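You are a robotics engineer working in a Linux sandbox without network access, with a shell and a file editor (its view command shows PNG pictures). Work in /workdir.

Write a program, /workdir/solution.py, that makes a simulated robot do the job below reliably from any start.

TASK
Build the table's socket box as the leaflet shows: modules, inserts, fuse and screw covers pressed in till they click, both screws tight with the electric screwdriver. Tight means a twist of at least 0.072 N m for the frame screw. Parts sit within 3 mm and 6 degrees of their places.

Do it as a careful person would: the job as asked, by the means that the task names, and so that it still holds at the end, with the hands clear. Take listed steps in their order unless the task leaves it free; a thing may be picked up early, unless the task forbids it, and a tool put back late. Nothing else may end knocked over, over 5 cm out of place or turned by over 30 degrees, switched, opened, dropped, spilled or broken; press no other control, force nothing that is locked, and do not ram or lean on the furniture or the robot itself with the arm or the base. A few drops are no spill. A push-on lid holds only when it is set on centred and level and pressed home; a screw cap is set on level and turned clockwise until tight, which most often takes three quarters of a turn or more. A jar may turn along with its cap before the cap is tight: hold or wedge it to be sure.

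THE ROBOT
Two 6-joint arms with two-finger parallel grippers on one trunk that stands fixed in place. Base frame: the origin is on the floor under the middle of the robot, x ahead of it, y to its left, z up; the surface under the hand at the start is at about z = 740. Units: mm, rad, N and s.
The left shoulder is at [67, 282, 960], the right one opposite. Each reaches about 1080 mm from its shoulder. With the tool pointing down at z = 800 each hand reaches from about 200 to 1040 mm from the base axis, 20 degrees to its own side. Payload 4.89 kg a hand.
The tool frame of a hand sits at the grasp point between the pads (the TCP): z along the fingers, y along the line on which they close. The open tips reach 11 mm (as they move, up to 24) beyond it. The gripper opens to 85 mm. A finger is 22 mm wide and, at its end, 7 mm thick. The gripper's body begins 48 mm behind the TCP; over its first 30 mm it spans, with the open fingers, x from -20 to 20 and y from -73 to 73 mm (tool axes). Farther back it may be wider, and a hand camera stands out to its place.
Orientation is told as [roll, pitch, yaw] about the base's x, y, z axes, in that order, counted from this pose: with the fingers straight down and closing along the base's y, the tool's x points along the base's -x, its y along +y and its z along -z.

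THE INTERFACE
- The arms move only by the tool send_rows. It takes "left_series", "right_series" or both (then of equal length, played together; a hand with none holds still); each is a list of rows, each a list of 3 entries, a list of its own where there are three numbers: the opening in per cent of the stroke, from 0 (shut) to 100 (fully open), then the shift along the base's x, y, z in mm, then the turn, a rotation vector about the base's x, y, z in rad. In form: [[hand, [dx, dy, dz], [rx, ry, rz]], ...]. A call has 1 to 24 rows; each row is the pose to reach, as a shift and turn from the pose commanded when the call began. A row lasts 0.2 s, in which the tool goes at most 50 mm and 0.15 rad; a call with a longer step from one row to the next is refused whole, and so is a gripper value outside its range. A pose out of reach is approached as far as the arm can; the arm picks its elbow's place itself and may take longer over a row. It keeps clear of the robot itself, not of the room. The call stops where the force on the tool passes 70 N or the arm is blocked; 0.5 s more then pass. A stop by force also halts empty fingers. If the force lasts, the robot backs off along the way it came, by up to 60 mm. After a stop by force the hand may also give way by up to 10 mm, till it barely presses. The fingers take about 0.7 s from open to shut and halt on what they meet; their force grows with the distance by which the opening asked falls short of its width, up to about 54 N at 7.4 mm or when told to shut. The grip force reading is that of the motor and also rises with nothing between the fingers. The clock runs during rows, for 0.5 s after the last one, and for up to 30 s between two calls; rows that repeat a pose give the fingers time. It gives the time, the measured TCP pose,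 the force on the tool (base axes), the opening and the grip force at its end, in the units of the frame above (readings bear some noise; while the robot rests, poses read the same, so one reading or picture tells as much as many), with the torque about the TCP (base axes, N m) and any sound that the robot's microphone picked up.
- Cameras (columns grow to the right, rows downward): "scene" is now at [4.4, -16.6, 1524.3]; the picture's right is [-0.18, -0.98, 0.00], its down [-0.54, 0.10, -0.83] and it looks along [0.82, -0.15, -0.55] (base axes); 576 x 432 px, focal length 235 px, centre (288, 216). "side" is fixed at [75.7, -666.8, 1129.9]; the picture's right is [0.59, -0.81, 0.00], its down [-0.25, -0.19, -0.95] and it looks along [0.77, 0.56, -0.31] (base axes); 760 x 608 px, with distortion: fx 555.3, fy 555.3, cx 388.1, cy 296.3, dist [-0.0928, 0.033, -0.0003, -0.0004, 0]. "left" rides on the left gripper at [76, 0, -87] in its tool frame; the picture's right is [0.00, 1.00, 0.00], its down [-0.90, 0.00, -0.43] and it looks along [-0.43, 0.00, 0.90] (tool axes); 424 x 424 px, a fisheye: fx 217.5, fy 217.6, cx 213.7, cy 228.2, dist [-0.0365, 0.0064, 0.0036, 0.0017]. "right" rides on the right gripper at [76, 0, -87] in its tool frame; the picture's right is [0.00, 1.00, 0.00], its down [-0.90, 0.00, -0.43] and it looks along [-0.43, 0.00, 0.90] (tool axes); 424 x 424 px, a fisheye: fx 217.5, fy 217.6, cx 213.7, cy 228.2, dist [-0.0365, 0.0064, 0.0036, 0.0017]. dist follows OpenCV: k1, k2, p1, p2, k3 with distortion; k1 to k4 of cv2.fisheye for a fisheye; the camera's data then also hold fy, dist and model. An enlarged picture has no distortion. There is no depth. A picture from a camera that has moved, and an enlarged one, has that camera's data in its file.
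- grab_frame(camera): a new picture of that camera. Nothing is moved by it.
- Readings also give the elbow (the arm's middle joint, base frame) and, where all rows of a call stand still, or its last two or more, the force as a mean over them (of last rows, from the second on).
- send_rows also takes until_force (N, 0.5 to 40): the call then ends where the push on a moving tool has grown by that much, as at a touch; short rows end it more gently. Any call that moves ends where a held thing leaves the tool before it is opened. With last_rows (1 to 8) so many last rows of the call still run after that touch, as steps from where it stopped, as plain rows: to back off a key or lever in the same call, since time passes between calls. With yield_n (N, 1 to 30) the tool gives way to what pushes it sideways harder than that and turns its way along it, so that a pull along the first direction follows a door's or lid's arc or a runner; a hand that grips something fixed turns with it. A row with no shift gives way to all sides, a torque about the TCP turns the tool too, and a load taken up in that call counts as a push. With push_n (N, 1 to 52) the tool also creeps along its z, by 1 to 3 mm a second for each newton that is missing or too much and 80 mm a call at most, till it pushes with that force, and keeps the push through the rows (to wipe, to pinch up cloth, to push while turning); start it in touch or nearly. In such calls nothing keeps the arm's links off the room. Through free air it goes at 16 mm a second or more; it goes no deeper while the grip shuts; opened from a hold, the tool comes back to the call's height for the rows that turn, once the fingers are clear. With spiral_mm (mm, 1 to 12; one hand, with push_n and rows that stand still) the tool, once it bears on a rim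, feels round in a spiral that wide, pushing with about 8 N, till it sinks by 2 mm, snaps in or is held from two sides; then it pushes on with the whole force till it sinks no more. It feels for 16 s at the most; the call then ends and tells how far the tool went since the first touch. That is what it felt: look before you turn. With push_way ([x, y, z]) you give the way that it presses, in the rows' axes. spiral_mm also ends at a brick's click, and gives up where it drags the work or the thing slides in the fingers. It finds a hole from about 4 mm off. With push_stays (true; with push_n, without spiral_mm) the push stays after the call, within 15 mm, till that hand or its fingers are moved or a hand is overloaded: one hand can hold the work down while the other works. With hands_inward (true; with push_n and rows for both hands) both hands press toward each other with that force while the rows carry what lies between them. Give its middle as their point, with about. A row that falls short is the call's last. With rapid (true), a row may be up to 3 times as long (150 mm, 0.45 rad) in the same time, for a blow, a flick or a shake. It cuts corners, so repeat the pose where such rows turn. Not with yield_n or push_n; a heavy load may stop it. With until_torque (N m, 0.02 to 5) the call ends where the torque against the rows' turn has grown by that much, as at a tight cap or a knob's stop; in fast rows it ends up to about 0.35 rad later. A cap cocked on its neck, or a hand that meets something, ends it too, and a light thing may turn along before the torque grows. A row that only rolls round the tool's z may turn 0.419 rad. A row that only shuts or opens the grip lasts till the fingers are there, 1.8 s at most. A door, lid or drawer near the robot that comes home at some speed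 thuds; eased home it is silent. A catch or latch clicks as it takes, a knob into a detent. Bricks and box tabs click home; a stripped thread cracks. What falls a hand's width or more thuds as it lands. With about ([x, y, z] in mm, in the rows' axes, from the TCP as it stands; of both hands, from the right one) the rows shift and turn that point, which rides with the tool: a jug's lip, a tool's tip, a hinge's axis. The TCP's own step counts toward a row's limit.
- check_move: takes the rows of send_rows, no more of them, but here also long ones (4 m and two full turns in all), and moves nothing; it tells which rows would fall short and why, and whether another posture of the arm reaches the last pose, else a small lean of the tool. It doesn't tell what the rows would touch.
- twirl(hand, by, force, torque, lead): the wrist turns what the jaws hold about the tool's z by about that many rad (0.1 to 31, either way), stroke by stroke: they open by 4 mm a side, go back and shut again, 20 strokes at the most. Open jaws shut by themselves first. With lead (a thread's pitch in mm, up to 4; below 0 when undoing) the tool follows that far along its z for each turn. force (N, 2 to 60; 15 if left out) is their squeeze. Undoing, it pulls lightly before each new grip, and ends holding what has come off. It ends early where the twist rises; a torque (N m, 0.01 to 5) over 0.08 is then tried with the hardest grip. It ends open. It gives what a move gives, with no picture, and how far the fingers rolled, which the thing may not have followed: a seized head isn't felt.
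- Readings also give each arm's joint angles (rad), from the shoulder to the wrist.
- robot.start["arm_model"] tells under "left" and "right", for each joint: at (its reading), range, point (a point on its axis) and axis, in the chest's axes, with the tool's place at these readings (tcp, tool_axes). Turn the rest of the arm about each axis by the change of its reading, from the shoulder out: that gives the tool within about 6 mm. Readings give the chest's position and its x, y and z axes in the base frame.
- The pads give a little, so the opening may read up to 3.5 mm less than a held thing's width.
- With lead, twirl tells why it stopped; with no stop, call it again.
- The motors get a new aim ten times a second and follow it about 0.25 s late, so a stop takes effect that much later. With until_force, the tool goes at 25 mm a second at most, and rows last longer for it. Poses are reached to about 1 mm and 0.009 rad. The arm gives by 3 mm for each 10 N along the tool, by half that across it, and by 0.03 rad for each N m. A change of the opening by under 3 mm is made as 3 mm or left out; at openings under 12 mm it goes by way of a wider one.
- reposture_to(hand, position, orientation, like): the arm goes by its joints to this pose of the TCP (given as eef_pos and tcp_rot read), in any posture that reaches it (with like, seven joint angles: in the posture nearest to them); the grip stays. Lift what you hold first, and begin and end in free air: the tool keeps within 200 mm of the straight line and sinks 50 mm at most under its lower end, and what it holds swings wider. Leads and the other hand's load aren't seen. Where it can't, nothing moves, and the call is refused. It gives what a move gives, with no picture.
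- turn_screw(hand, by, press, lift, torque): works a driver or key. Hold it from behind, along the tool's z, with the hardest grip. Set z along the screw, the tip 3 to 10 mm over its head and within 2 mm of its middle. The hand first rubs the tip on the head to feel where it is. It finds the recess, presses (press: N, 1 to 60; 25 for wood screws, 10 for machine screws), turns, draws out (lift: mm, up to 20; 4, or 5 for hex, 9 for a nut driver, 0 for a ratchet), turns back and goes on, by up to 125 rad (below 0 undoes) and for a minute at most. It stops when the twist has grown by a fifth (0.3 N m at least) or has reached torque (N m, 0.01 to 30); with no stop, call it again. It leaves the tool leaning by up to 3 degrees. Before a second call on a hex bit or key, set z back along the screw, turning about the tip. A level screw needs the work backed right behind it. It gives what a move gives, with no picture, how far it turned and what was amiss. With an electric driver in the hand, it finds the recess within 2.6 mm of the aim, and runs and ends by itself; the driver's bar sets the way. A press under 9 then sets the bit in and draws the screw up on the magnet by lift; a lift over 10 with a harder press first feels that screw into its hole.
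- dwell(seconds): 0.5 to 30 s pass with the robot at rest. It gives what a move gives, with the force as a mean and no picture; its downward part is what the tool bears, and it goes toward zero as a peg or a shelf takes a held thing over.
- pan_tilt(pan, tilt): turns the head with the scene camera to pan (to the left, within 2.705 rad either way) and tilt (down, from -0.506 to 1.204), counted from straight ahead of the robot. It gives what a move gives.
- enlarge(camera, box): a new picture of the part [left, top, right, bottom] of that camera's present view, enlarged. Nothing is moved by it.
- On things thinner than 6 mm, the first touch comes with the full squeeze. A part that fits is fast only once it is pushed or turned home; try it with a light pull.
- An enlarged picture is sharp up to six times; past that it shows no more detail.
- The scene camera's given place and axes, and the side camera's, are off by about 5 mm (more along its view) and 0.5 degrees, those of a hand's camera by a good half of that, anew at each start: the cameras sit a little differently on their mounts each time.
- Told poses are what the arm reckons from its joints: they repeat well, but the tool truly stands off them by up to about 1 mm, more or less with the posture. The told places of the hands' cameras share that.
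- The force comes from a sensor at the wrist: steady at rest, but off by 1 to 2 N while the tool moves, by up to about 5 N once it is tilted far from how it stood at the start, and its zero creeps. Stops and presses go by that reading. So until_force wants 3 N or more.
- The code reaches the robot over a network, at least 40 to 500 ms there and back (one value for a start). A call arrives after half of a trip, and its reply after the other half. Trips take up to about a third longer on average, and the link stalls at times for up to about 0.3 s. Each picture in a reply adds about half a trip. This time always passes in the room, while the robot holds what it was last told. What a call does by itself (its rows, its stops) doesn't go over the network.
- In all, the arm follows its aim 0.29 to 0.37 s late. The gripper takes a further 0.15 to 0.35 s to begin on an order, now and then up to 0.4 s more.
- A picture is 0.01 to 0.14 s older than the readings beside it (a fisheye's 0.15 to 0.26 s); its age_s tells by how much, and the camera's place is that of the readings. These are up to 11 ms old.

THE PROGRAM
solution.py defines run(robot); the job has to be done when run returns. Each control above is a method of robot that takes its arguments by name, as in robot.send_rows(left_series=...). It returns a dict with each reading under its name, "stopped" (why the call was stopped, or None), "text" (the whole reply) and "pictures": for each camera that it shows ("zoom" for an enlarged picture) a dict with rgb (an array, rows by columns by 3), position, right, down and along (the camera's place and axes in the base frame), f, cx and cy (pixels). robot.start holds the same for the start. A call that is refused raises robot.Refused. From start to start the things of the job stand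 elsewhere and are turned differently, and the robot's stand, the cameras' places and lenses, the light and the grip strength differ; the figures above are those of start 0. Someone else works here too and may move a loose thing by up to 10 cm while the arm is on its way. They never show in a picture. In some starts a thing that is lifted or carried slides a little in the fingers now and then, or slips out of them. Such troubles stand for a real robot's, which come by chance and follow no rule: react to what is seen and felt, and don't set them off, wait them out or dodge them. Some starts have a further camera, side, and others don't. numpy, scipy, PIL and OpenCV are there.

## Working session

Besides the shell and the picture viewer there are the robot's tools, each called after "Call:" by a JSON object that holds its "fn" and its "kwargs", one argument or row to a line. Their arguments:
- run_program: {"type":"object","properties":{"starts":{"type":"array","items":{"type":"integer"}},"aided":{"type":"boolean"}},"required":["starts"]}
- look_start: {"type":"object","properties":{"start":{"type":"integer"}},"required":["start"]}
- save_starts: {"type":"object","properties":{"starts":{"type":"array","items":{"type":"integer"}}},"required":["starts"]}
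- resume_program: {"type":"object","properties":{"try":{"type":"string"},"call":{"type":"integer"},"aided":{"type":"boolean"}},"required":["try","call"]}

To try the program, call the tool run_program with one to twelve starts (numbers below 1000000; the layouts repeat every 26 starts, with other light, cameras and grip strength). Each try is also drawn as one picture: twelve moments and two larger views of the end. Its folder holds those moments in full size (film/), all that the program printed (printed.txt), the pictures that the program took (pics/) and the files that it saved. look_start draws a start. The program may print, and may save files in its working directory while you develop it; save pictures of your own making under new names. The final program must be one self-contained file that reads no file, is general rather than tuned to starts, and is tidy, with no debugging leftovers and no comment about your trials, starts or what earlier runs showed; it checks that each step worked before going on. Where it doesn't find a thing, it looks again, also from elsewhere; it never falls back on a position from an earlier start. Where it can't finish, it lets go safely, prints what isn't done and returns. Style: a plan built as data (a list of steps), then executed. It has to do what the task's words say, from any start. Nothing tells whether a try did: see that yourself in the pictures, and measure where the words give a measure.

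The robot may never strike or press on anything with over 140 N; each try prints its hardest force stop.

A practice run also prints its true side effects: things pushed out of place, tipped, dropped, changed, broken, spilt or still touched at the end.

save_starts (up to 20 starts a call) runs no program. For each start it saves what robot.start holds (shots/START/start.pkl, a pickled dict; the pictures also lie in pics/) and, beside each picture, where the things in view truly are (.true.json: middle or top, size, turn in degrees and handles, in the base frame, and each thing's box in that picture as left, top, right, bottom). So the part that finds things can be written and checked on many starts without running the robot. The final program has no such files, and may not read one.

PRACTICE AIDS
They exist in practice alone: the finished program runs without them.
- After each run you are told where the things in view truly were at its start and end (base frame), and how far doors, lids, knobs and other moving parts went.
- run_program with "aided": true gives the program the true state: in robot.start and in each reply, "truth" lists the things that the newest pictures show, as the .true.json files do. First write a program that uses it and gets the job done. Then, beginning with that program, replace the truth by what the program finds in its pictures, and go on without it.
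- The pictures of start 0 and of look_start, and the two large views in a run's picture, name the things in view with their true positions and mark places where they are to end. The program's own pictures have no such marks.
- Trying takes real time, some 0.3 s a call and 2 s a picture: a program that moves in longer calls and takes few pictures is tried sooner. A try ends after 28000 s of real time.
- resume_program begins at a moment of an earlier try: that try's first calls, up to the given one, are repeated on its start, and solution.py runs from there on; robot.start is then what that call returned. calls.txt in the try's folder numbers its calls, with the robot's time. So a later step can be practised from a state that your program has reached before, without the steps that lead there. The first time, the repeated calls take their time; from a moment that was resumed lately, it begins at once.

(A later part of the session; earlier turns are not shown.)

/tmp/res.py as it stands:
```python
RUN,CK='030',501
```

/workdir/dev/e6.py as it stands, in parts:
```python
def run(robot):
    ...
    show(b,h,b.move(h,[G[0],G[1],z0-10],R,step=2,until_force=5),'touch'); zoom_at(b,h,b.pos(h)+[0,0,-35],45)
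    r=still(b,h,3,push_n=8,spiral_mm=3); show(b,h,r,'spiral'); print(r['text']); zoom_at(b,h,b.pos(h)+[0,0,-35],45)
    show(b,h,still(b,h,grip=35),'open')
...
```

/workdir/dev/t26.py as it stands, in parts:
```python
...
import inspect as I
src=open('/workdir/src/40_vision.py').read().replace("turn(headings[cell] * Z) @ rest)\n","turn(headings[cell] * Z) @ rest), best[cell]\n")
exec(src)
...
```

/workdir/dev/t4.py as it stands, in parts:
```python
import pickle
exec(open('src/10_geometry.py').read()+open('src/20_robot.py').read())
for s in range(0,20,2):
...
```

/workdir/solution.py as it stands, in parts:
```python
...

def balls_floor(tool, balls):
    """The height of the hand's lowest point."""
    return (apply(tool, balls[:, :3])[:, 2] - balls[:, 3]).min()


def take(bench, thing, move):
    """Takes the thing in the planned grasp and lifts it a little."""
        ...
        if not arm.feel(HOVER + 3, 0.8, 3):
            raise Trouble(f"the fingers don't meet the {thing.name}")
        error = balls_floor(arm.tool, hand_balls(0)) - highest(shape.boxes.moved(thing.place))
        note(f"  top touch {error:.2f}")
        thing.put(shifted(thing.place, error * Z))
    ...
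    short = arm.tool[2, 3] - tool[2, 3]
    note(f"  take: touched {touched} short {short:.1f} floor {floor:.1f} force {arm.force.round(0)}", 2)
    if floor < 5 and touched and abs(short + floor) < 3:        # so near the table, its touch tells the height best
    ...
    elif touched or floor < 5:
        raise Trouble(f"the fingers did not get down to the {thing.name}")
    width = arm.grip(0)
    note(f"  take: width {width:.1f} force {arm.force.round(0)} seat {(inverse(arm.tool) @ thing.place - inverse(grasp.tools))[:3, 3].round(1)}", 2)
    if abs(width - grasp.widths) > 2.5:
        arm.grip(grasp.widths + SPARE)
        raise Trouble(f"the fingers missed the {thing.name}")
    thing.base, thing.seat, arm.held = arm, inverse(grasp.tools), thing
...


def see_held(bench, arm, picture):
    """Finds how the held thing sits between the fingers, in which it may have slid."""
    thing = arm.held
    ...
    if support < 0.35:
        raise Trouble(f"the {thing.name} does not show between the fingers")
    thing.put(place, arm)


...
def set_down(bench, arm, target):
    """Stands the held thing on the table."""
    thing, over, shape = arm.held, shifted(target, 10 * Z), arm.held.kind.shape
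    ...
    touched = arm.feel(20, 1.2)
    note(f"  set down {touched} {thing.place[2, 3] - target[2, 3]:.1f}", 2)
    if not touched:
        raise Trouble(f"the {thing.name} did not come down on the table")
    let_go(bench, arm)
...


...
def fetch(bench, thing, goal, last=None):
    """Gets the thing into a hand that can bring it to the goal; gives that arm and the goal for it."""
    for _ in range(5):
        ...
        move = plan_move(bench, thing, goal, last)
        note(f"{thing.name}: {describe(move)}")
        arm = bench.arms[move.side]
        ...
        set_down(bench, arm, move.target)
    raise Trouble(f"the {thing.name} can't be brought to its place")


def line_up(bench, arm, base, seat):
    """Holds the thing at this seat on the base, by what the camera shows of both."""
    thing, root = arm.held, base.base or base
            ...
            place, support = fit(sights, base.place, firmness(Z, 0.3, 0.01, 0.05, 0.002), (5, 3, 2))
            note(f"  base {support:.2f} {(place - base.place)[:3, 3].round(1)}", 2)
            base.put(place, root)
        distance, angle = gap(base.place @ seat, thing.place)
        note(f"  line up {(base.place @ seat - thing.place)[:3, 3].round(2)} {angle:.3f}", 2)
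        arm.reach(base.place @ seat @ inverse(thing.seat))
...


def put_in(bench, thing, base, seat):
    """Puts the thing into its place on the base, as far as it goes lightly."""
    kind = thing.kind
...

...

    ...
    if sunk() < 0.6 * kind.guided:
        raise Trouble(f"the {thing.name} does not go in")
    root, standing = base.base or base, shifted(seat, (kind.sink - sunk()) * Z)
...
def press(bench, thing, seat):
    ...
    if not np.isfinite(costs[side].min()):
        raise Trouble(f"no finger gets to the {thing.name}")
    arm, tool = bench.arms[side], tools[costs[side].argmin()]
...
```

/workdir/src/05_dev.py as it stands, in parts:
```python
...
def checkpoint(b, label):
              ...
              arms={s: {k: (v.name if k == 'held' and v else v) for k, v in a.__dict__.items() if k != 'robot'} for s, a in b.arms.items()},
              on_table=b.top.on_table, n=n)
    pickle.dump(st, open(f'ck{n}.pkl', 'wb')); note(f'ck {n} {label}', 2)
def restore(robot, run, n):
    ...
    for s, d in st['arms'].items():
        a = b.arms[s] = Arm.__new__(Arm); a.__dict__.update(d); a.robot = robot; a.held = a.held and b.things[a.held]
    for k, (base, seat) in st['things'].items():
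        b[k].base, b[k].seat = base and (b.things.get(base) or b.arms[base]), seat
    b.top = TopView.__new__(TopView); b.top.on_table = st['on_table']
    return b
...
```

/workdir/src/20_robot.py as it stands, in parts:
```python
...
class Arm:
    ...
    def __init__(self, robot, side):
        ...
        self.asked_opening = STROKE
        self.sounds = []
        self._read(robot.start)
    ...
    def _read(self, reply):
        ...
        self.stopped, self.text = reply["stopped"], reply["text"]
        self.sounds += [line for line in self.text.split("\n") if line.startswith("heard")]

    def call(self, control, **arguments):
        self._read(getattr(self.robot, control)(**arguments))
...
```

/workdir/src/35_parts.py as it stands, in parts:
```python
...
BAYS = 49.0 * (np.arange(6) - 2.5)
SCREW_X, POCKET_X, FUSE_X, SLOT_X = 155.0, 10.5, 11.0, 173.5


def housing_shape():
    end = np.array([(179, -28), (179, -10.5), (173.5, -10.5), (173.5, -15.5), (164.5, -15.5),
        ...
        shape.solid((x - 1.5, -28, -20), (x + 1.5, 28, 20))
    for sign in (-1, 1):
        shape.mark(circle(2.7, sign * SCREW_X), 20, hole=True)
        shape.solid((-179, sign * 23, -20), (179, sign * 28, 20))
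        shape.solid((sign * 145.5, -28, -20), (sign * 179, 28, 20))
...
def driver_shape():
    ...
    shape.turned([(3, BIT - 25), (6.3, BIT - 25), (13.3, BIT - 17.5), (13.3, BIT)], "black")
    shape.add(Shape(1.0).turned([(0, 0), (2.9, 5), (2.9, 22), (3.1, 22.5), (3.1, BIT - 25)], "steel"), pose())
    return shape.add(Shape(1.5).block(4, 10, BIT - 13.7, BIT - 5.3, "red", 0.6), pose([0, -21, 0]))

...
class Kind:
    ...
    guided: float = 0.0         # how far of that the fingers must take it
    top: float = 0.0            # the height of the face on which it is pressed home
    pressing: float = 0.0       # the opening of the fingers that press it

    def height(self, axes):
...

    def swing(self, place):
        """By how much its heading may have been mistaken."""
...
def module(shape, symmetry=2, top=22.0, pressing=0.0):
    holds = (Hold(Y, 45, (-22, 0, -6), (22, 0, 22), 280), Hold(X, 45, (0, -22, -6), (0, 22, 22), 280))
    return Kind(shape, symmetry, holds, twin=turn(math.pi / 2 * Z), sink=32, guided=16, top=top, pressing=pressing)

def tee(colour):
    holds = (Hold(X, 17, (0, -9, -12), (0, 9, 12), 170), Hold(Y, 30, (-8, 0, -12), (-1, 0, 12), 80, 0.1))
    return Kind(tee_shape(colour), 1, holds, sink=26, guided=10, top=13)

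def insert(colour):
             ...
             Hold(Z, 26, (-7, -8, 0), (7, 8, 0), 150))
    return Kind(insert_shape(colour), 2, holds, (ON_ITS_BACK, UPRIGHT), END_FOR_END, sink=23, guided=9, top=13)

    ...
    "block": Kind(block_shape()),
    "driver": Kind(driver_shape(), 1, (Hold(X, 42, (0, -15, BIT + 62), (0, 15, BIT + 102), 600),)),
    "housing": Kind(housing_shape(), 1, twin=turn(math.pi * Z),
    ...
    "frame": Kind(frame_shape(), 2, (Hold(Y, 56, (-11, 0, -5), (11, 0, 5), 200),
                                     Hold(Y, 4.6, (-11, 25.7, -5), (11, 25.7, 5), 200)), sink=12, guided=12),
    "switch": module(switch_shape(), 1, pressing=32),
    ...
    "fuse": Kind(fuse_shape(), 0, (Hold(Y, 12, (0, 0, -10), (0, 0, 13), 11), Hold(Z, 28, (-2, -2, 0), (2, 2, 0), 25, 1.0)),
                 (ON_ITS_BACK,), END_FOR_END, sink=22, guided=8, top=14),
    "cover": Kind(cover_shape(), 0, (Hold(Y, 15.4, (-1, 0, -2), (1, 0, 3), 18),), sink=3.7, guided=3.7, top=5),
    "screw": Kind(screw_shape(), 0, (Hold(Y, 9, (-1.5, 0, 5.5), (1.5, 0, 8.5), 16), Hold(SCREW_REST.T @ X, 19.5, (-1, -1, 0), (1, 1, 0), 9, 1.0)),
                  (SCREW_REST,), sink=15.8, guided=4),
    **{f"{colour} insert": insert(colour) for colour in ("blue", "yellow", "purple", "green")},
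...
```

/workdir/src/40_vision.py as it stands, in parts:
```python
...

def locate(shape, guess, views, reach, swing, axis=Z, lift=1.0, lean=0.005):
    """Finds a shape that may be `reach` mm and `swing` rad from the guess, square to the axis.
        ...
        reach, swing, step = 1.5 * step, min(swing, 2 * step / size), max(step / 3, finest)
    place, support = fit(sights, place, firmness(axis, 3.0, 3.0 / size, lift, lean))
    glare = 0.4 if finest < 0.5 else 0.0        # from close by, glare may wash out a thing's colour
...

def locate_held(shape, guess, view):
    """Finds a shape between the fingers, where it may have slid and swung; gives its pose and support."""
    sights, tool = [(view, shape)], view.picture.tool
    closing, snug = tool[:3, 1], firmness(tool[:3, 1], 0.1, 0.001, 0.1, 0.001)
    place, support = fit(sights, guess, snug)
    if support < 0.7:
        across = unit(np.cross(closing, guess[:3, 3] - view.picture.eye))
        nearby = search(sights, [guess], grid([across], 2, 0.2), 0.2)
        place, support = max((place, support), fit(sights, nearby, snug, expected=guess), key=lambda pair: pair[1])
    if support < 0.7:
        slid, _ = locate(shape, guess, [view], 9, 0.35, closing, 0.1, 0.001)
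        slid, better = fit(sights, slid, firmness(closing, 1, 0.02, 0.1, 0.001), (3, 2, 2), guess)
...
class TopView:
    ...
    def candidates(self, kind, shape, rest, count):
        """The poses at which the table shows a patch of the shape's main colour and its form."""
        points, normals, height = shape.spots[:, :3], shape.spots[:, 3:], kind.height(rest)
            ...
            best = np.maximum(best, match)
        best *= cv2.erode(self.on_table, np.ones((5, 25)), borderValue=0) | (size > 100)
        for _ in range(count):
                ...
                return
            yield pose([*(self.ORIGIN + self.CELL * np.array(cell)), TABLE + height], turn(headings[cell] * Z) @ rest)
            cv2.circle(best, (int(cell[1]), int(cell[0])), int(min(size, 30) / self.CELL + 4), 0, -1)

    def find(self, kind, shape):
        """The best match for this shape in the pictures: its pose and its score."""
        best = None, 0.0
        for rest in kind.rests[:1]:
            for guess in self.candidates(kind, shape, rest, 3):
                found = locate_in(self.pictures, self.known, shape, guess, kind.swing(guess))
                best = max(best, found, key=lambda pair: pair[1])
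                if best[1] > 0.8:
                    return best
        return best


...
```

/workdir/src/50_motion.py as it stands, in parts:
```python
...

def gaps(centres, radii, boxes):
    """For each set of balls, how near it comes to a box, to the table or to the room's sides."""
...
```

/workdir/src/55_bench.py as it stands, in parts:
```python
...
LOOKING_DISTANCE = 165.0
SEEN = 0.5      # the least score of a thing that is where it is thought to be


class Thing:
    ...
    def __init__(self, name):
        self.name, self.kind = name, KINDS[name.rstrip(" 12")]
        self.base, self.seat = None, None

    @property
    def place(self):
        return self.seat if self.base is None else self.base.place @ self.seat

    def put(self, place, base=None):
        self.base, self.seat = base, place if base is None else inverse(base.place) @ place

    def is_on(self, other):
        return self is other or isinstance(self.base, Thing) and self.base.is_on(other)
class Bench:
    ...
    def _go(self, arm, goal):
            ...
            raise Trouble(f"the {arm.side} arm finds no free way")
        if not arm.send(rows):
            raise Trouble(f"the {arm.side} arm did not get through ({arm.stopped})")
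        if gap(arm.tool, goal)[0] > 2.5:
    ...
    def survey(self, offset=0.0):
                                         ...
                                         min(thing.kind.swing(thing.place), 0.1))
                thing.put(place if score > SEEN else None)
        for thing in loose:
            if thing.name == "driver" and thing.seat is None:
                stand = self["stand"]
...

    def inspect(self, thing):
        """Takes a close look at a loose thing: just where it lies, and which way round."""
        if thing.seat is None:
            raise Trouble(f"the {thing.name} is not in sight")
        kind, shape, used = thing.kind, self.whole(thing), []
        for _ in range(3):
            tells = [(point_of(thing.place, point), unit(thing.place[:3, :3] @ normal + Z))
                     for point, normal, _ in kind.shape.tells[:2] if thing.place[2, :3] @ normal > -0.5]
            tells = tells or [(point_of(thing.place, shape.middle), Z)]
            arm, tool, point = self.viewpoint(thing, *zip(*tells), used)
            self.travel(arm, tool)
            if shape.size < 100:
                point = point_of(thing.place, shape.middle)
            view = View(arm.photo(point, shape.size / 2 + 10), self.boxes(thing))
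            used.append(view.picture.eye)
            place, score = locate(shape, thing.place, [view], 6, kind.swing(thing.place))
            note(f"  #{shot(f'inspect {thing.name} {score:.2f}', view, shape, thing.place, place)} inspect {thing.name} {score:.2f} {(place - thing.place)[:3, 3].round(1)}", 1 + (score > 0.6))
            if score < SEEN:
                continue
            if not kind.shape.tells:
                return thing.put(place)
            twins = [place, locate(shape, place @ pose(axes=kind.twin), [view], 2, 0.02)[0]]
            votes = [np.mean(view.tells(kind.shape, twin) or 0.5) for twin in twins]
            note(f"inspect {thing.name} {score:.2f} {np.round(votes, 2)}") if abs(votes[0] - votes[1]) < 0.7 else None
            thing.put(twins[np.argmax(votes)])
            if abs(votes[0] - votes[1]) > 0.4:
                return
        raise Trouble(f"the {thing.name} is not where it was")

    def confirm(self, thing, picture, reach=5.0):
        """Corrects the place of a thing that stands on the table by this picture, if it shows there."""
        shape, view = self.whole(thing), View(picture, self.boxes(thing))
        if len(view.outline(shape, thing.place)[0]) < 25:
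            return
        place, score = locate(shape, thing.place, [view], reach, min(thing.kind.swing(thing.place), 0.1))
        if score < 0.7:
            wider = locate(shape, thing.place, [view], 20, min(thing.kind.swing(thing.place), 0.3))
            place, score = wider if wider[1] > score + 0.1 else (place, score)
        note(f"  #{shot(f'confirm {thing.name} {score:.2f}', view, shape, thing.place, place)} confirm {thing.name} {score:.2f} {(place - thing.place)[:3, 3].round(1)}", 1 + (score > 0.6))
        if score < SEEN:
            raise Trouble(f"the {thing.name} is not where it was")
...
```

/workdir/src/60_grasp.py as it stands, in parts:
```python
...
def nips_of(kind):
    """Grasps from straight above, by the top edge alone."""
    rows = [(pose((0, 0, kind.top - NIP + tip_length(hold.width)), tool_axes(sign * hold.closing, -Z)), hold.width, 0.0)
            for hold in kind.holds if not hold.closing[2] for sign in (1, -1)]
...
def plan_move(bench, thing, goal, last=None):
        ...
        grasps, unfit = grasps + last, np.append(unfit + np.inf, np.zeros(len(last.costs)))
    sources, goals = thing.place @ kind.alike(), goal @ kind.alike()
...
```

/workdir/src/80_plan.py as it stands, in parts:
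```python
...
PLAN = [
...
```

```bash
cd /workdir && cp -r src /tmp/src_bak1 && python3 - <<'EOF'
def sub(p,a,b,n=1):
    s=open(p).read(); assert s.count(a)>=1,(p,a); open(p,'w').write(s.replace(a,b) if n==0 else s.replace(a,b,n))
V='src/40_vision.py'
sub(V,'def locate(shape, guess, views, reach, swing, axis=Z, lift=1.0, lean=0.005):','def locate(shape, guess, views, reach, swing, axis=Z, lift=1.0, lean=0.005):')
sub(V,'firmness(axis, 3.0, 3.0 / size, lift, lean))','firmness(axis, 3.0, 3.0 / size, min(lift, shape.size / 80), lean))')
sub(V,'''def locate_held(shape, guess, view):
    """Finds a shape between the fingers, where it may have slid and swung; gives its pose and support."""
    sights, tool = [(view, shape)], view.picture.tool
    closing, snug = tool[:3, 1], firmness(tool[:3, 1], 0.1, 0.001, 0.1, 0.001)
    place, support = fit(sights, guess, snug)
    if support < 0.7:
        across = unit(np.cross(closing, guess[:3, 3] - view.picture.eye))
''','''def locate_held(shape, guess, views):
    """Finds a shape between the fingers, where it may have slid and swung; gives its pose and support."""
    sights, picture = [(view, shape) for view in views], views[0].picture
    closing, slack = picture.tool[:3, 1], max(1, gap(picture.tool, guess)[0] / 40)
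    snug = firmness(closing, 0.1, 0.001, 0.1, 0.001) / slack ** 2
    place, support = fit(sights, guess, snug)
    if support < 0.7:
        across = unit(np.cross(closing, guess[:3, 3] - picture.eye))
''')
sub(V,'slid, _ = locate(shape, guess, [view], 9, 0.35, closing, 0.1, 0.001)','slid, _ = locate(shape, guess, views, 9, min(0.35, 25 / shape.size), closing, 0.1, 0.001)')
sub(V,'''"""The poses at which the table shows a patch of the shape's main colour and its form."""''','''"""The poses at which the table shows a patch of the shape's main colour and its form, and how well."""''')
sub(V,'''        best *= cv2.erode(''','''        if height < 6:      # what is so low has bare table all round it
            ring = cv2.circle(np.zeros((17, 17), np.float32), (8, 8), 8, 1)
            best *= cv2.filter2D(np.float32(self.bare), -1, ring / ring.sum())
        best *= cv2.erode(''')
sub(V,'''            yield pose([*(self.ORIGIN + self.CELL * np.array(cell)), TABLE + height], turn(headings[cell] * Z) @ rest)
''','''            spot = [*(self.ORIGIN + self.CELL * np.array(cell)), TABLE + height]
            yield pose(spot, turn(headings[cell] * Z) @ rest), best[cell]
''')
sub(V,'''        best = None, 0.0
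        for rest in kind.rests[:1]:
            for guess in self.candidates(kind, shape, rest, 3):
                found = locate_in(self.pictures, self.known, shape, guess, kind.swing(guess))
                best = max(best, found, key=lambda pair: pair[1])
                if best[1] > 0.8:
                    return best
        return best
''','''        best, most = (None, 0.0), 0.0
        for rest in kind.rests[:1]:
            for guess, match in self.candidates(kind, shape, rest, 3):
                if match > most:
                    place, score = locate_in(self.pictures, self.known, shape, guess, kind.swing(guess))
                    if score * match > most and score > kind.seen:
                        best, most = (place, score), score * match
        return best
''')

P='src/35_parts.py'
sub(P,'''    return shape.add(Shape(1.5).block(4, 10''','''    for sign in (-1, 1):
        shape.edge((sign * 0.4, 0, 0), (sign * 2.9, 0, 7.5), unit(sign * X - Y), unit(sign * X + Y))
    return shape.add(Shape(1.5).block(4, 10''')
sub(P,'[(0, 0), (2.9, 5), (2.9, 22), (3.1, 22.5), (3.1, BIT - 25)]','[(2.9, 7.5), (2.9, 22), (3.1, 22.5), (3.1, BIT - 25)]')
sub(P,'''    top: float = 0.0            # the height of the face on which it is pressed home
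    pressing: float = 0.0       # the opening of the fingers that press it
''','''    tops: tuple = ()            # the points at which it is pressed home
    pressing: float = 0.0       # the opening of the fingers that press it
    clicks: bool = True
    seen: float = 0.5           # the least score of a picture that shows it
''')
sub(P,'''    def swing(self, place):''','''    def rested(self, place):
        """The pose nearest to this one in which it lies still on the table."""
        ups = np.vstack([rest[2] @ self.alike()[:, :3, :3] for rest in self.rests]) @ place[:3, :3].T
        up = ups[ups[:, 2].argmax()]
        axes = turn(unit(np.cross(up, Z)) * math.acos(min(up[2], 1))) @ place[:3, :3]
        return pose([*place[:2, 3], TABLE + self.height(axes)], axes)

    def swing(self, place):''')
sub(P,'sink=32, guided=16, top=top, pressing=pressing)','sink=32, guided=16, tops=(top * Z,), pressing=pressing)')
sub(P,'sink=26, guided=10, top=13)','sink=26, guided=10, tops=(13 * Z,), clicks=False)')
sub(P,'sink=23, guided=9, top=13)','sink=23, guided=9, tops=(13 * Z,))')
sub(P,'sink=22, guided=8, top=14)','sink=22, guided=8, tops=(14 * Z,))')
sub(P,'sink=3.7, guided=3.7, top=5)','sink=3.7, guided=3.7, tops=(5 * Z,))')
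sub(P,'(SCREW_REST,), sink=15.8, guided=4)','(SCREW_REST,), sink=11.6, guided=4, seen=0.4)')
sub(P,'200)), sink=12, guided=12)','200)),\n                  sink=12, guided=12, tops=((-168, 0, 5.5), (168, 0, 5.5)), clicks=False)')
sub(P,'(0, 15, BIT + 102), 600),)),','(0, 15, BIT + 102), 600),), sink=65.5, guided=65.5),')

R='src/20_robot.py'
sub(R,'''        self.sounds += [line for line in self.text.split("\\n") if line.startswith("heard")]
''','''        self.heard += "".join(line for line in reply["text"].split("\\n") if line.startswith("heard"))
''')
sub(R,'self.sounds = []','self.heard = ""')

B='src/55_bench.py'
sub(B,'''SEEN = 0.5      # the least score of a thing that is where it is thought to be
''','')
sub(B,'''        self.base, self.seat = None, None

''','''        self.base, self.seat = None, None
        self.keyed = False      # whether it must keep its heading, although it looks the same either way
        self.clicked = False

''')
sub(B,'''    def put(self, place, base=None):''','''    @property
    def root(self):
        return self if self.base is None else self.base.root

    def alike(self):
        return self.kind.alike()[:1 if self.keyed else None]

    def put(self, place, base=None):''')
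sub(B,'''        if not arm.send(rows):
''','''        near = sum(distance < 45 and angle < 0.01 for distance, angle in (gap(row, goal) for row in rows[1:]))
        near *= balls_floor(goal, balls) < TABLE + 70       # low down, it may meet a thing that has been moved
        if not (arm.send(rows[:len(rows) - near]) and arm.send(rows[len(rows) - near:], until_force=9)):
''')
sub(B,'''thing.put(place if score > SEEN else None)
        for''','''thing.put(place if score > thing.kind.seen else None)
        for''')
sub(B,'''                thing.put(place if score > SEEN else None)

''','''                thing.put(place)

''')
s=open(B).read(); s=s[:s.index('    def inspect(self, thing):')]+'''    def inspect(self, thing):
        """Takes a close look at a loose thing: just where it lies, and which way round."""
        if thing.seat is None:
            raise Trouble(f"the {thing.name} is not in sight")
        kind, shape, used = thing.kind, self.whole(thing), []
        thing.put(kind.rested(thing.place))
        for _ in range(3):
            tells = [(point_of(thing.place, point), unit(thing.place[:3, :3] @ normal + Z))
                     for point, normal, _ in kind.shape.tells[:2] if thing.place[2, :3] @ normal > -0.5]
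            tells = tells or [(point_of(thing.place, shape.middle), Z)]
            arm, tool, point = self.viewpoint(thing, *zip(*tells), used)
            self.travel(arm, tool)
            points = [point_of(thing.place, shape.middle)] if shape.size < 100 else [
                point, *apply(thing.place, [-150 * X, 150 * X])]
            views = [View(arm.photo(point, min(shape.size / 2 + 10, 90)), self.boxes(thing)) for point in points]
            used.append(views[0].picture.eye)
            place, score = locate(shape, thing.place, views, 6, kind.swing(thing.place))
            note(f"  #{shot(f'inspect {thing.name} {score:.2f}', views[0], shape, thing.place, place)} inspect {thing.name} {score:.2f} {(place - thing.place)[:3, 3].round(1)} {true_of(arm, thing, place)}", 1 + (score > kind.seen + 0.1))
            if score < kind.seen:
                continue
            twins = [place, locate(shape, place @ pose(axes=kind.twin), views, 2, 0.02)[0]] if kind.shape.tells else [place]
            votes = [np.mean(views[0].tells(kind.shape, twin) or 0.5) for twin in twins]
            note(f"inspect {thing.name} {score:.2f} {np.round(votes, 2)}") if len(votes) > 1 and abs(votes[0] - votes[1]) < 0.7 else None
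            places = twins[np.argmax(votes)] @ kind.alike()[:None if kind.symmetry else 1]
            thing.put(min(places, key=lambda place: gap(place, thing.place)[1]))
            if len(votes) == 1 or abs(votes[0] - votes[1]) > 0.4:
                return
        raise Trouble(f"the {thing.name} is not where it was")

    def confirm(self, thing, pictures, reach=5.0):
        """Corrects the place of a thing that isn't held by these pictures, if it shows in them."""
        shape, views = self.whole(thing), [View(picture, self.boxes(thing)) for picture in pictures]
        if sum(len(view.outline(shape, thing.place)[0]) for view in views) < 25:
            return
        place, score = locate(shape, thing.place, views, reach, min(thing.kind.swing(thing.place), 0.1))
        if score < thing.kind.seen + 0.2:
            wider = locate(shape, thing.place, views, 20, min(thing.kind.swing(thing.place), 0.3))
            place, score = wider if wider[1] > score + 0.1 else (place, score)
        note(f"  #{shot(f'confirm {thing.name} {score:.2f}', views[0], shape, thing.place, place)} confirm {thing.name} {score:.2f} {(place - thing.place)[:3, 3].round(1)}", 1 + (score > thing.kind.seen + 0.1))
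        if score < thing.kind.seen:
            raise Trouble(f"the {thing.name} is not where it was")
        thing.put(place, thing.base)
'''
open(B,'w').write(s)
sub('src/50_motion.py','def gaps(centres','''def balls_floor(tool, balls):
    """The height of the hand's lowest point."""
    return (apply(tool, balls[:, :3])[:, 2] - balls[:, 3]).min()


def gaps(centres''')

G='src/60_grasp.py'
sub(G,'kind.top - NIP','kind.tops[0][2] - NIP')
sub(G,'sources, goals = thing.place @ kind.alike(), goal @ kind.alike()','sources, goals = thing.place @ thing.alike(), goal @ thing.alike()')
EOF
cat > src/70_skills.py <<'EOF'


# ----------------------------------------------------------------------------
# Handling: taking things, setting them down and lining them up
# ----------------------------------------------------------------------------

HOVER = 6.0     # how high a part waits over its place while the camera lines it up


def highest(boxes):
    return boxes.corners()[..., 2].max()


def take(bench, thing, move):
    """Takes the thing in the planned grasp and lifts it clear."""
    arm, grasp, shape = bench.arms[move.side], move.grasp, thing.kind.shape
    thing.put(move.source, thing.base)
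    tool = thing.place @ grasp.tools
    hover = highest(bench.whole(thing).boxes.moved(thing.place)) + HOVER - balls_floor(tool, grasp_balls(grasp.widths))
    arm.grip(grasp.widths + SPARE)
    bench.travel(arm, shifted(tool, hover * Z))
    middle = point_of(thing.place, shape.middle) if shape.size < 100 else point_of(tool, (0, 0, 20))
    bench.confirm(thing, [arm.photo(middle, shape.size / 2 + 8)])
    tool = thing.place @ grasp.tools
    arm.reach(shifted(tool, hover * Z))
    floor = balls_floor(tool, hand_balls(grasp.widths + SPARE)) - TABLE
    if hover < HOVER + NIP + 0.5 and floor > 5:     # for so slight a hold, a touch of the top tells the height
        arm.grip(0)
        if not arm.feel(HOVER + 3, 0.8, 3):
            raise Trouble(f"the fingers don't meet the {thing.name}")
        error = balls_floor(arm.tool, hand_balls(0)) - highest(shape.boxes.moved(thing.place))
        note(f"  top touch {error:.2f}", 2)
        thing.put(shifted(thing.place, error * Z), thing.base)
        tool = shifted(tool, error * Z)
        arm.reach(shifted(tool, hover * Z))
        arm.grip(grasp.widths + SPARE)
    touched = arm.feel(hover + (floor + 3) * (floor < 5))
    short = arm.tool[2, 3] - tool[2, 3]
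    note(f"  take: touched {touched} short {short:.1f} floor {floor:.1f} force {arm.force.round(0)}", 2)
    if floor < 5 and touched and abs(short + floor) < 3:        # so near the table, its touch tells the height best
        thing.put(shifted(thing.place, (short + floor) * Z))
        arm.rise(floor)
    elif touched or floor < 5:
        raise Trouble(f"the fingers did not get down to the {thing.name}")
    width = arm.grip(0)
    note(f"  take: width {width:.1f} force {arm.force.round(0)} seat {(inverse(arm.tool) @ thing.place - inverse(grasp.tools))[:3, 3].round(1)}", 2)
    if abs(width - grasp.widths) > min(2.5, grasp.widths / 2):
        arm.grip(grasp.widths + SPARE)
        raise Trouble(f"the fingers missed the {thing.name}")
    lift = 10 + (thing.kind.sink if thing.base else 0)
    thing.base, thing.seat, arm.held = arm, inverse(grasp.tools), thing
    arm.rise(lift, 5)


def see_held(bench, arm, pictures):
    """Finds how the held thing sits between the fingers, in which it may have slid."""
    thing = arm.held
    shape, views, before = bench.whole(thing), [View(picture, bench.boxes(thing)) for picture in pictures], thing.place
    place, support = locate_held(shape, before, views)
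    note(f"  #{shot(f'held {thing.name} {support:.2f}', views[-1], shape, before, place)} held {support:.2f} {((place - before)[:3, 3] @ arm.tool[:3, :3]).round(1)} {np.degrees(turn_vector(place[:3, :3] @ before[:3, :3].T) @ arm.tool[:3, 1]):.1f} {true_of(arm, thing, place)}", 1 + (support > thing.kind.seen + 0.1 and gap(place, before)[0] < 1.5))
    if support < thing.kind.seen - 0.15:
        raise Trouble(f"the {thing.name} does not show between the fingers")
    thing.put(place, arm)


def let_go(bench, arm, base=None):
    thing, balls = arm.held, grasp_balls(round(arm.opening))
    thing.put(thing.place, base)
    arm.held = None
    arm.grip(arm.opening + SPARE)
    arm.rise(highest(bench.whole(thing).boxes.moved(thing.place)) + HOVER - balls_floor(arm.tool, balls))


def set_down(bench, arm, target):
    """Stands the held thing on the table."""
    thing, over, shape = arm.held, shifted(target, 10 * Z), arm.held.kind.shape
    bench.travel(arm, over @ inverse(thing.seat))
    with suppress(Trouble):
        see_held(bench, arm, [arm.photo(point_of(thing.place, shape.middle), shape.size / 2 + 10)])
    arm.reach(over @ inverse(thing.seat), 5)
    touched = arm.feel(20, 1.2)
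    note(f"  set down {touched} {thing.place[2, 3] - target[2, 3]:.1f}", 2)
    if not touched:
        raise Trouble(f"the {thing.name} did not come down on the table")
    let_go(bench, arm)
    thing.put(thing.kind.rested(thing.place))


def fetch(bench, thing, goal, last=None):
    """Gets the thing into a hand that can bring it to the goal; gives that arm and the goal for it."""
    if isinstance(thing.base, Arm):
        return thing.base, goal
    for _ in range(5):
        if thing.base is None:
            bench.inspect(thing)
        move = plan_move(bench, thing, goal, last)
        note(f"{thing.name}: {describe(move)}")
        arm = bench.arms[move.side]
        take(bench, thing, move)
        if move.arrives:
            return arm, move.target
        set_down(bench, arm, move.target)
    raise Trouble(f"the {thing.name} can't be brought to its place")


def bring_near(bench, thing, limit):
    """If an arm has to stretch farther than the limit for some part of the thing, it is set down nearer."""
    def farthest(places):
        points = np.abs(apply(places, thing.kind.shape.boxes.points(40))[..., :2])
        return np.linalg.norm(points - np.abs(ARM_BASE[:2]), axis=-1).max(-1)

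    bench.inspect(thing)
    if farthest(thing.place) < limit:
        return
    places, room = free_places(bench, thing, [UPRIGHT], np.arange(-2, 3) * 0.1)
    costs = (np.maximum(farthest(places) - (limit - 70), 0) + 2 * np.maximum(35 - room, 0)
             + 0.1 * np.linalg.norm((places - thing.place)[..., :3, 3], axis=-1) + np.where(room < 10, np.inf, 0))
    goal = places[np.unravel_index(costs.argmin(), costs.shape)]
    note(f"bring near {thing.name} {farthest(thing.place):.0f} > {farthest(goal):.0f} at {goal[:2, 3]} cost {costs.min():.0f}")
    if np.isfinite(costs.min()) and farthest(goal) < farthest(thing.place):
        set_down(bench, *fetch(bench, thing, goal))
        bench.inspect(thing)


def line_up(bench, arm, base, seat):
    """Holds the thing at this seat on the base, by what the camera shows of both."""
    thing, root, shape = arm.held, base.root, arm.held.kind.shape
    bench.travel(arm, base.place @ seat @ inverse(thing.seat))
    for _ in range(4):
        foot = thing.place[:3, 3] - thing.kind.height(UPRIGHT) * Z
        pictures = [arm.photo(foot, min(shape.size / 2, 40) + 22)]
        if shape.size > 100:
            pictures.append(arm.photo(point_of(thing.place, shape.middle), 70))
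        see_held(bench, arm, pictures)
        bench.confirm(root, pictures, 3.0)
        if base is not root:
            sights = [(View(pictures[0], bench.boxes(base)), bench.whole(base))]
            place, support = fit(sights, base.place, firmness(Z, 0.3, 0.01, 0.05, 0.002), (5, 3, 2))
            note(f"  base {support:.2f} {(place - base.place)[:3, 3].round(1)}", 2)
            base.put(place, base.base)
        distance, angle = gap(base.place @ seat, thing.place)
        note(f"  line up {(base.place @ seat - thing.place)[:3, 3].round(2)} {angle:.3f}", 2)
        arm.reach(base.place @ seat @ inverse(thing.seat))
        if distance < 1.5 and angle < 0.02:
            return


# ----------------------------------------------------------------------------
# Assembling: putting parts in, pressing them home and driving the screws
# ----------------------------------------------------------------------------

def put_in(bench, thing, base, seat):
    """Puts the thing into its place on the base, as far as it goes lightly."""
    kind = thing.kind
    if thing.base is base:
        return
    goal = shifted(base.place @ seat, (kind.sink - kind.guided) * Z)
    arm, target = fetch(bench, thing, goal)
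    seat = seat @ inverse(goal) @ target
    line_up(bench, arm, base, shifted(seat, (kind.sink + HOVER) * Z))

    def sunk():
        return kind.sink - (inverse(base.place @ seat) @ thing.place)[2, 3]

    depths = np.arange(1, kind.sink - sunk() + 2, 0.5)
    room = clearance(arm.side, shifted(arm.tool, -depths[:, None] * Z), grasp_balls(round(arm.opening)), bench.boxes(thing))
    deepest = sunk() + depths[np.argmax(np.append(room, 0) < 1) - 1]
    arm.heard = ""
    touched = arm.feel(deepest - sunk())
    note(f"  in: touched {touched} sunk {sunk():.1f} of {deepest:.1f} force {arm.force.round(0)} {arm.heard}")
    for options in ({}, {"spiral_mm": 3}):
        if sunk() < 0.6 * kind.guided - 1.5:
            before = arm.tool
            arm.push(8, **options)
            note(f"  push {options}: sunk {sunk():.1f} moved {(arm.tool - before)[:3, 3].round(1)} {(arm.stopped or '')[30:60]} {arm.heard}")
    if sunk() < 0.6 * kind.guided - 1.5:
        raise Trouble(f"the {thing.name} does not go in")
    thing.clicked = "snap" in arm.heard
    standing = shifted(seat, (kind.sink - sunk()) * Z)
    base.root.put(shifted(base.root.place, (thing.place - base.place @ standing)[:3, 3] * (1, 1, 0)))
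    let_go(bench, arm, base)
    thing.seat = standing if kind.tops else seat


def finger_on(bench, thing, point):
    """An arm and its pose for pressing with the finger tips on this point of the thing."""
    balls, axes = hand_balls(thing.kind.pressing), thing.place[:3, :3] @ leanings()
    tips = balls[:28, :3] @ axes.swapaxes(1, 2)
    low = tips[..., 2] < tips[..., 2].min(1, keepdims=True) + 0.5
    touch = (tips * low[..., None]).sum(1) / low.sum(1)[:, None] - 1.5 * Z
    tools = pose(point_of(thing.place, point) - touch, axes)
    square = np.abs(leanings()[:, :2, 1]).max(1) > 0.99
    costs = {arm: pose_costs(side, shifted(tools, 2.5 * Z), balls, bench.boxes(), 2) + np.where(square, 0, np.inf)
             + 0.1 * (arm.aim[0, 3] < 500) + 0.05 * np.abs(Posture(side, tools).roll - Posture(side, arm.aim).roll)
             for side, arm in bench.arms.items()}
    arm = min(costs, key=lambda arm: costs[arm].min())
    if not np.isfinite(costs[arm].min()):
        raise Trouble(f"no finger gets to the {thing.name}")
    return arm, tools[costs[arm].argmin()]


def press(bench, thing, seat):
    """Presses the thing home with the finger tips, ever harder, till it clicks or is down."""
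    kind, standing = thing.kind, thing.seat[2, 3] - seat[2, 3]
    home = shifted(thing.seat, -standing * Z)
    for point in kind.tops:
        thing.seat = home
        arm, tool = finger_on(bench, thing, point)
        thing.seat = shifted(home, standing * Z)
        over = highest(kind.shape.boxes.moved(thing.place)) + HOVER - point_of(thing.base.place @ home, point)[2]
        arm.grip(kind.pressing)
        bench.travel(arm, shifted(tool, over * Z))
        arm.heard = ""
        touched = arm.feel(over + 4)
        height = first = arm.tool[2, 3] - tool[2, 3]
        for force in (20, 30, 40, 52) if touched else ():
            arm.push(force)
            height = arm.tool[2, 3] - tool[2, 3]
            thing.clicked |= "snap" in arm.heard
            if height < 1.5 and (thing.clicked or not kind.clicks):
                break
        note(f"  press {arm.side} lean {np.degrees(np.arccos(-tool[2, 2])):.0f}: first {first:.1f}, at {touched and force} N {height:.1f} {arm.force.round(0)} {arm.heard}")
        arm.reach(shifted(tool, over * Z))
        if not touched:
            thing.put(None)
            raise Trouble(f"the {thing.name} is not in its place")
        if height > 2.2 or kind.clicks and not thing.clicked:
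            raise Trouble(f"the {thing.name} does not go home")
    thing.seat = home


def fit_in(bench, thing, base, seat):
    put_in(bench, thing, base, seat)
    press(bench, thing, seat)


def find_left_pocket(bench, carrier):
    """Tells the carrier's pockets apart, which look alike: an insert comes to rest higher in its own, on the catch."""
    insert, seats = bench[LEFT_INSERTS[carrier.name]], [pose((x, 0, 12)) for x in (-POCKET_X, POCKET_X)]
    carrier.keyed = False
    bring_near(bench, carrier, 905)
    goal = shifted(carrier.place @ seats[0], 5 * Z)
    arm, target = fetch(bench, insert, goal, nips_of(insert.kind))
    heights = []
    for seat in seats:
        line_up(bench, arm, carrier, shifted(seat @ inverse(goal) @ target, (insert.kind.sink + HOVER) * Z))
        over = arm.aim
        if arm.feel(insert.kind.sink + HOVER - 5) or not arm.feel(8, 0.6, 3):
            raise Trouble(f"the {insert.name} does not go into the {carrier.name}")
        heights.append(arm.tool[2, 3])
        note(f"  pocket {arm.tool[2, 3]:.2f} {insert.place[2, 3] - (carrier.place @ seat)[2, 3]:.2f} {arm.heard}")
        arm.reach(over)
    set_down(bench, arm, nearest_stop(bench, arm))
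    if not 0.6 < abs(heights[0] - heights[1]) < 2.2:
        raise Trouble(f"the pockets of the {carrier.name} can't be told apart")
    carrier.put(carrier.place @ carrier.alike()[np.argmax(heights)])
    carrier.keyed = True


def fit_carrier(bench, carrier, base, seat):
    if carrier.base is not base:
        find_left_pocket(bench, carrier)
    fit_in(bench, carrier, base, seat)


def driver_over(screw):
    """The driver's poses over the screw's head, at every heading."""
    return pose(point_of(screw.place, (0, 0, 9.5 + HOVER))) @ screw.kind.alike()


def take_driver(bench, driver):
    """Takes the driver from its stand, in a grasp with which the arm gets to both screws."""
    grasps, boxes = grasps_of(driver.kind), bench.boxes(driver)
    stages = [driver.place[None], shifted(driver.place, driver.kind.sink * Z)[None]]
    stages += [driver_over(bench[name]) for name in ("screw 1", "screw 2")]
    costs = {side: grasps.costs * 4 + sum(grasp_costs(side, places, grasps, boxes).min(0) for places in stages)
             for side in SIDES}
    side = min(costs, key=lambda side: costs[side].min())
    if not np.isfinite(costs[side].min()):
        raise Trouble("no arm gets both to the driver and to the screws")
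    move = Move(side, grasps[costs[side].argmin()], driver.place, driver.place, True, costs[side].min())
    note(f"driver: {describe(move)}")
    take(bench, driver, move)


def tighten(bench, screw, base, seat):
    """Presses the driver's bit into the screw. That starts the motor, and its clutch clicks once the screw is tight."""
    driver = bench["driver"]
    if not isinstance(driver.base, Arm):
        take_driver(bench, driver)
    arm, places = driver.base, driver_over(screw)
    tools = places @ inverse(driver.seat)
    costs = (pose_costs(arm.side, tools, grasp_balls(round(arm.opening)), bench.boxes(driver))
             + 0.1 * np.abs(Posture(arm.side, tools).roll - Posture(arm.side, arm.aim).roll))
    hover = inverse(screw.place) @ places[costs.argmin()]
    for nudge in (0, 2.5, -2.5, 5, -5):     # the camera tells least about the way in which it looks
        line_up(bench, arm, screw, hover @ pose(nudge * Y))
        over, arm.heard = arm.aim, ""
        arm.feel(HOVER + 12, 0.8, 3)
        depth = point_of(screw.place, (0, 0, 9.5))[2] - driver.place[2, 3]
        for k in range(6 if 1.5 < depth < 9.5 else 0):
            arm.push(12, rows=8)
            if "click" in arm.heard:
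                break
        height = driver.place[2, 3] - point_of(base.place @ seat, (0, 0, 9.5 - RECESS))[2]
        note(f"  tighten nudge {nudge} depth {depth:.1f} height {height:.1f} {arm.heard} {arm.force}")
        arm.reach(over)
        if "click" in arm.heard and abs(height) < 2.5:
            screw.seat = shifted(screw.seat, (seat - screw.seat)[2, 3] * Z)
            return
    raise Trouble(f"the {screw.name} does not tighten")


def empty_hand(bench, arm):
    """Lifts the hand out of a trouble, and puts down what it still holds."""
    thing = arm.held
    if thing and arm.grip(0) < min(hold.width for hold in thing.kind.holds) / 2:
        arm.held = None
        thing.put(None)
    with suppress(Trouble):
        arm.rise(30 if arm.tool[2, 3] < TABLE + 150 else 0)
    if arm.held is bench["driver"]:
        put_in(bench, arm.held, bench["stand"], DRIVER_SEAT)
    elif arm.held:
        set_down(bench, arm, nearest_stop(bench, arm))
EOF
python3 - <<'EOF'
def sub(p,a,b):
    s=open(p).read(); assert a in s,(p,a); open(p,'w').write(s.replace(a,b))
sub('/workdir/src/35_parts.py','''SCREW_X, POCKET_X, FUSE_X, SLOT_X = 155.0, 10.5, 11.0, 173.5
''','''SCREW_X, POCKET_X, FUSE_X, SLOT_X = 155.0, 10.5, 11.0, 173.5
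RECESS = 4.2        # how deep the driver's bit goes into a screw's head
LEFT_INSERTS = {"grey carrier": "blue insert", "beige carrier": "purple insert"}
''')
p='/workdir/src/80_plan.py'
sub(p,'Step(Bench.inspect, "housing")','Step(choose_place, "housing")')
sub(p,'Step(fit_in, "grey carrier"','Step(fit_carrier, "grey carrier"')
sub(p,'Step(fit_in, "beige carrier"','Step(fit_carrier, "beige carrier"')
sub(p,'''    Step(fit_in, "screw 1", "frame", pose((-SCREW_X, 0, -0.3))),
    Step(fit_in, "screw 2", "frame", pose((SCREW_X, 0, -0.3))),
''','''    Step(put_in, "screw 1", "frame", pose((-SCREW_X, 0, 3.9))),
    Step(put_in, "screw 2", "frame", pose((SCREW_X, 0, 3.9))),
    Step(tighten, "screw 1", "frame", pose((-SCREW_X, 0, -0.3))),
    Step(tighten, "screw 2", "frame", pose((SCREW_X, 0, -0.3))),
    Step(put_in, "driver", "stand", DRIVER_SEAT),
''')
sub('/workdir/src/70_skills.py','''def line_up(bench''','''def choose_place(bench, housing):
    bring_near(bench, housing, 965)


def line_up(bench''')
sub('/workdir/src/05_dev.py',"a.robot = robot;","a.robot = robot; a.heard = '';")
sub('/workdir/src/05_dev.py',"on_table=b.top.on_table, n=n)","on_table=b.top.on_table, n=n, flags={k: {f: v for f, v in t.__dict__.items() if f not in ('kind', 'base', 'seat')} for k, t in b.things.items()})")
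sub('/workdir/src/05_dev.py',"    b.top = TopView.__new__","    for k, f in st.get('flags', {}).items(): b[k].__dict__.update(f)\n    b.top = TopView.__new__")
EOF
cat > dev/r2.py <<'EOF'
VERBOSE=1
def run(robot):
    b=restore(robot,RUN,CK) if RUN else Bench(Counting(robot))
    if 'FIX' in globals(): exec(FIX)
    for k,st in list(enumerate(PLAN))[FROM:UPTO]:
        if b.top is not None: checkpoint(b,f'{k} {st}')
        if not carry_out(b,st): break
    checkpoint(b,'end')
EOF
sh dev/res.sh dev/r2.py 025 475 "FROM,UPTO=16,99; OFFSETS=(0,0); FIX=\"b['screw 1'].seat=pose((-SCREW_X,0,3.9)); b['driver'].seat=DRIVER_SEAT\""; grep -n "DRIVER_SEAT =" src/*.py
```

```text
src/55_bench.py:10:DRIVER_SEAT = pose([0, 0, 82.5 - BIT])
```

Call:
{"fn": "resume_program", "kwargs": {
  "try": "runs/025_start6",
  "call": 475,
  "aided": true
}}

```text
start 6: the program ran to its end; ended at 970 s after 14 calls; force stops 0; side effects: none; picture: runs/033_start6/film.png
truly, at the start (base frame, mm): socket box housing middle [796.0, 59.0, 760.0], turned -94.0 degrees; power inlet middle [922.0, -59.0, 753.0], turned 177.0 degrees; cable grommet middle [709.0, -197.0, 753.0], turned -30.0 degrees; trim frame middle [710.0, 50.0, 745.0], turned -90.0 degrees; switch module middle [854.0, 348.0, 763.0], turned -163.0 degrees; mains module middle [669.0, 453.0, 762.0], turned 22.0 degrees; mains module middle [919.0, 504.0, 762.0], turned -17.0 degrees; charger module middle [888.0, 236.0, 762.0], turned 167.0 degrees; grey jack carrier middle [756.0, 309.0, 762.0], turned 27.0 degrees; beige jack carrier middle [751.0, 417.0, 762.0], turned -163.0 degrees; blue network insert middle [657.0, -360.0, 747.0], turned 164.0 degrees; yellow network insert middle [653.0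, 29.0, 747.0], turned 171.0 degrees; purple video insert middle [746.0, -362.0, 747.0], turned 128.0 degrees; green audio insert middle [909.0, -5.0, 747.0], turned -148.0 degrees; fuse carrier middle [729.0, -267.0, 746.0], turned 6.0 degrees; frame screw middle [655.0, -110.0, 744.0], turned -58.0 degrees
truly, at the end (base frame, mm): socket box housing middle [790.0, 59.0, 760.0], turned -96.0 degrees; power inlet middle [807.0, 232.0, 767.0], turned 85.0 degrees; cable grommet middle [773.0, -114.0, 767.0], turned -96.0 degrees; trim frame middle [790.0, 59.0, 785.0], turned -96.0 degrees; switch module middle [802.0, 181.0, 771.0], turned -95.0 degrees; mains module middle [797.0, 132.0, 770.0], turned -96.0 degrees; mains module middle [793.0, 84.0, 770.0], turned -96.0 degrees; charger module middle [788.0, 35.0, 770.0], turned 84.0 degrees; grey jack carrier middle [783.0, -14.0, 770.0], turned -96.0 degrees; beige jack carrier middle [778.0, -63.0, 770.0], turned 85.0 degrees; blue network insert middle [784.0, -3.0, 782.0], turned -96.0 degrees; yellow network insert middle [782.0, -24.0, 782.0], turned 84.0 degrees; purple video insert middle [779.0, -52.0, 782.0], turned -95.0 degrees; green audio insert middle [777.0, -73.0, 782.0], turned -95.0 degrees; fuse carrier middle [801.0, 170.0, 784.0], turned -170.0 degrees; frame screw middle [805.0, 214.0, 789.0], turned 120.0 degrees
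screw 2: r w9 -6>-6 c3.9 via [ 878. -120.] z0
  #1 confirm screw 2 0.49 [-1.2 -1.4 -0.1]
put in the screw 2: the fingers did not get down to the screw 2
put in the screw 2: the right arm finds no free way
```

```bash
cd /workdir && cut -c1-230 runs/033_start6/trace.txt; python3 - <<'EOF'
import cv2,glob,numpy as np
fs=sorted(glob.glob('/workdir/runs/033_start6/film/*.png')); print(fs)
ims=[cv2.imread(f) for f in fs[-5:]]; print(ims[0].shape)
d=[cv2.resize(cv2.imread(f),(500,500)) for f in sorted(glob.glob('/workdir/runs/033_start6/d*.jpg'))]
cv2.imwrite('/workdir/pics/m.png',np.hstack(d+[cv2.resize(ims[1],(int(500*ims[1].shape[1]/ims[1].shape[0]),500))]))
EOF
```

```text
ck 475 16 put in the screw 2
      l n19 d[  -0.6 -296.2    7.1] at [789.8 -73.  841.9] err [ 0.08  0.14 -0.1 ] [-1.  1.  3.] F[ 1. -0. -0.] w17.2   
      l n4 d[ 21.1 -19.9 -22. ] at [810.7 -93.  820.4] err [-0.11  0.02  0.43] [ 2.  1. -3.] F[ 1.  1. -1.] w17.2 {'until_force': 9}  
  #0 inspect screw 2 0.61 [0.7 0.7 0.1] 
screw 2: r w9 -6>-6 c3.9 via [ 878. -120.] z0
      r n1 d[0. 0. 0.] at [ 460.2 -449.9 1050. ] err [ 0.2   0.1  -0.08] [-2. -1.  0.] F[-1.  0. -1.] w16.8   
      l n20 d[-291.2  450.7  192.6] at [ 519.3  357.6 1012.1] err [-0.34 -0.08 -0.5 ] [ 2. -1. -0.] F[ 1.  0. -1.] w17.2   
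      l n6 d[-59.6  92.3  37.5] at [ 460.3  450.3 1050.1] err [0.3 0.3 0.1] [-3.  3.  3.] F[ 2.  0. -1.] w17.2   
      r n15 d[ 387.2  368.  -215.3] at [847.3 -81.9 834.7] err [ 0.03  0.1  -0.02] [-2. -2. -4.] F[-1.  0. -1.] w16.8   
      r n4 d[  8.5   8.  -53.7] at [855.8 -73.4 780.6] err [ 0.04  0.54 -0.41] [-2.  0. -5.] F[-1.  0. -1.] w16.8 {'until_force': 9}  
  #1 confirm screw 2 0.49 [-1.2 -1.4 -0.1]
      r n2 d[-1.3 -1.4  0. ] at [854.9 -75.3 780.7] err [ 0.41 -0.1  -0.24] [ 2. -0.  1.] F[-1.  1. -1.] w16.8   
      r n14 d[  0.    0.  -18.3] at [854.8 -75.3 768.8] err [ 0.24 -0.08  6.21] [0. 2. 1.] F[ 0.  0. -1.] w16.5 {'until_force': 4.0} stopped in row 12 (right hand): the force on the tool changed by as much as was asked; the comman
  take: touched True short 1.5 floor 1.7 force [ 0.  0. -1.]
      r n4 d[ 0.  0. 30.] at [854.8 -75.1 799.7] err [0.  0.2 0.9] [ 2. -2. -0.] F[-1.  0. -1.] w16.8   
      l n2 d[0. 0. 0.] at [ 460.1  450.1 1050.2] err [0.05 0.05 0.18] [-2.  2.  2.] F[ 1. -0. -1.] w17.2   
      r n1 d[0. 0. 0.] at [854.7 -75.1 799.6] err [-0.1   0.1   0.35] [ 1. -1. -0.] F[-1.  1. -1.] w85.1   
ck 489 end
['/workdir/runs/033_start6/film/00_934s.png', '/workdir/runs/033_start6/film/01_934s.png', '/workdir/runs/033_start6/film/02_934s.png', '/workdir/runs/033_start6/film/03_934s.png', '/workdir/runs/033_start6/film/04_934s.png', '/workdir/runs/033_start6/film/05_934s.png', '/workdir/runs/033_start6/film/06_970s.png', '/workdir/runs/033_start6/film/07_970s.png', '/workdir/runs/033_start6/film/08_970s.png', '/workdir/runs/033_start6/film/09_970s.png', '/workdir/runs/033_start6/film/10_970s.png', '/workdir/runs/033_start6/film/11_970s.png']
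(400, 640, 3)
```

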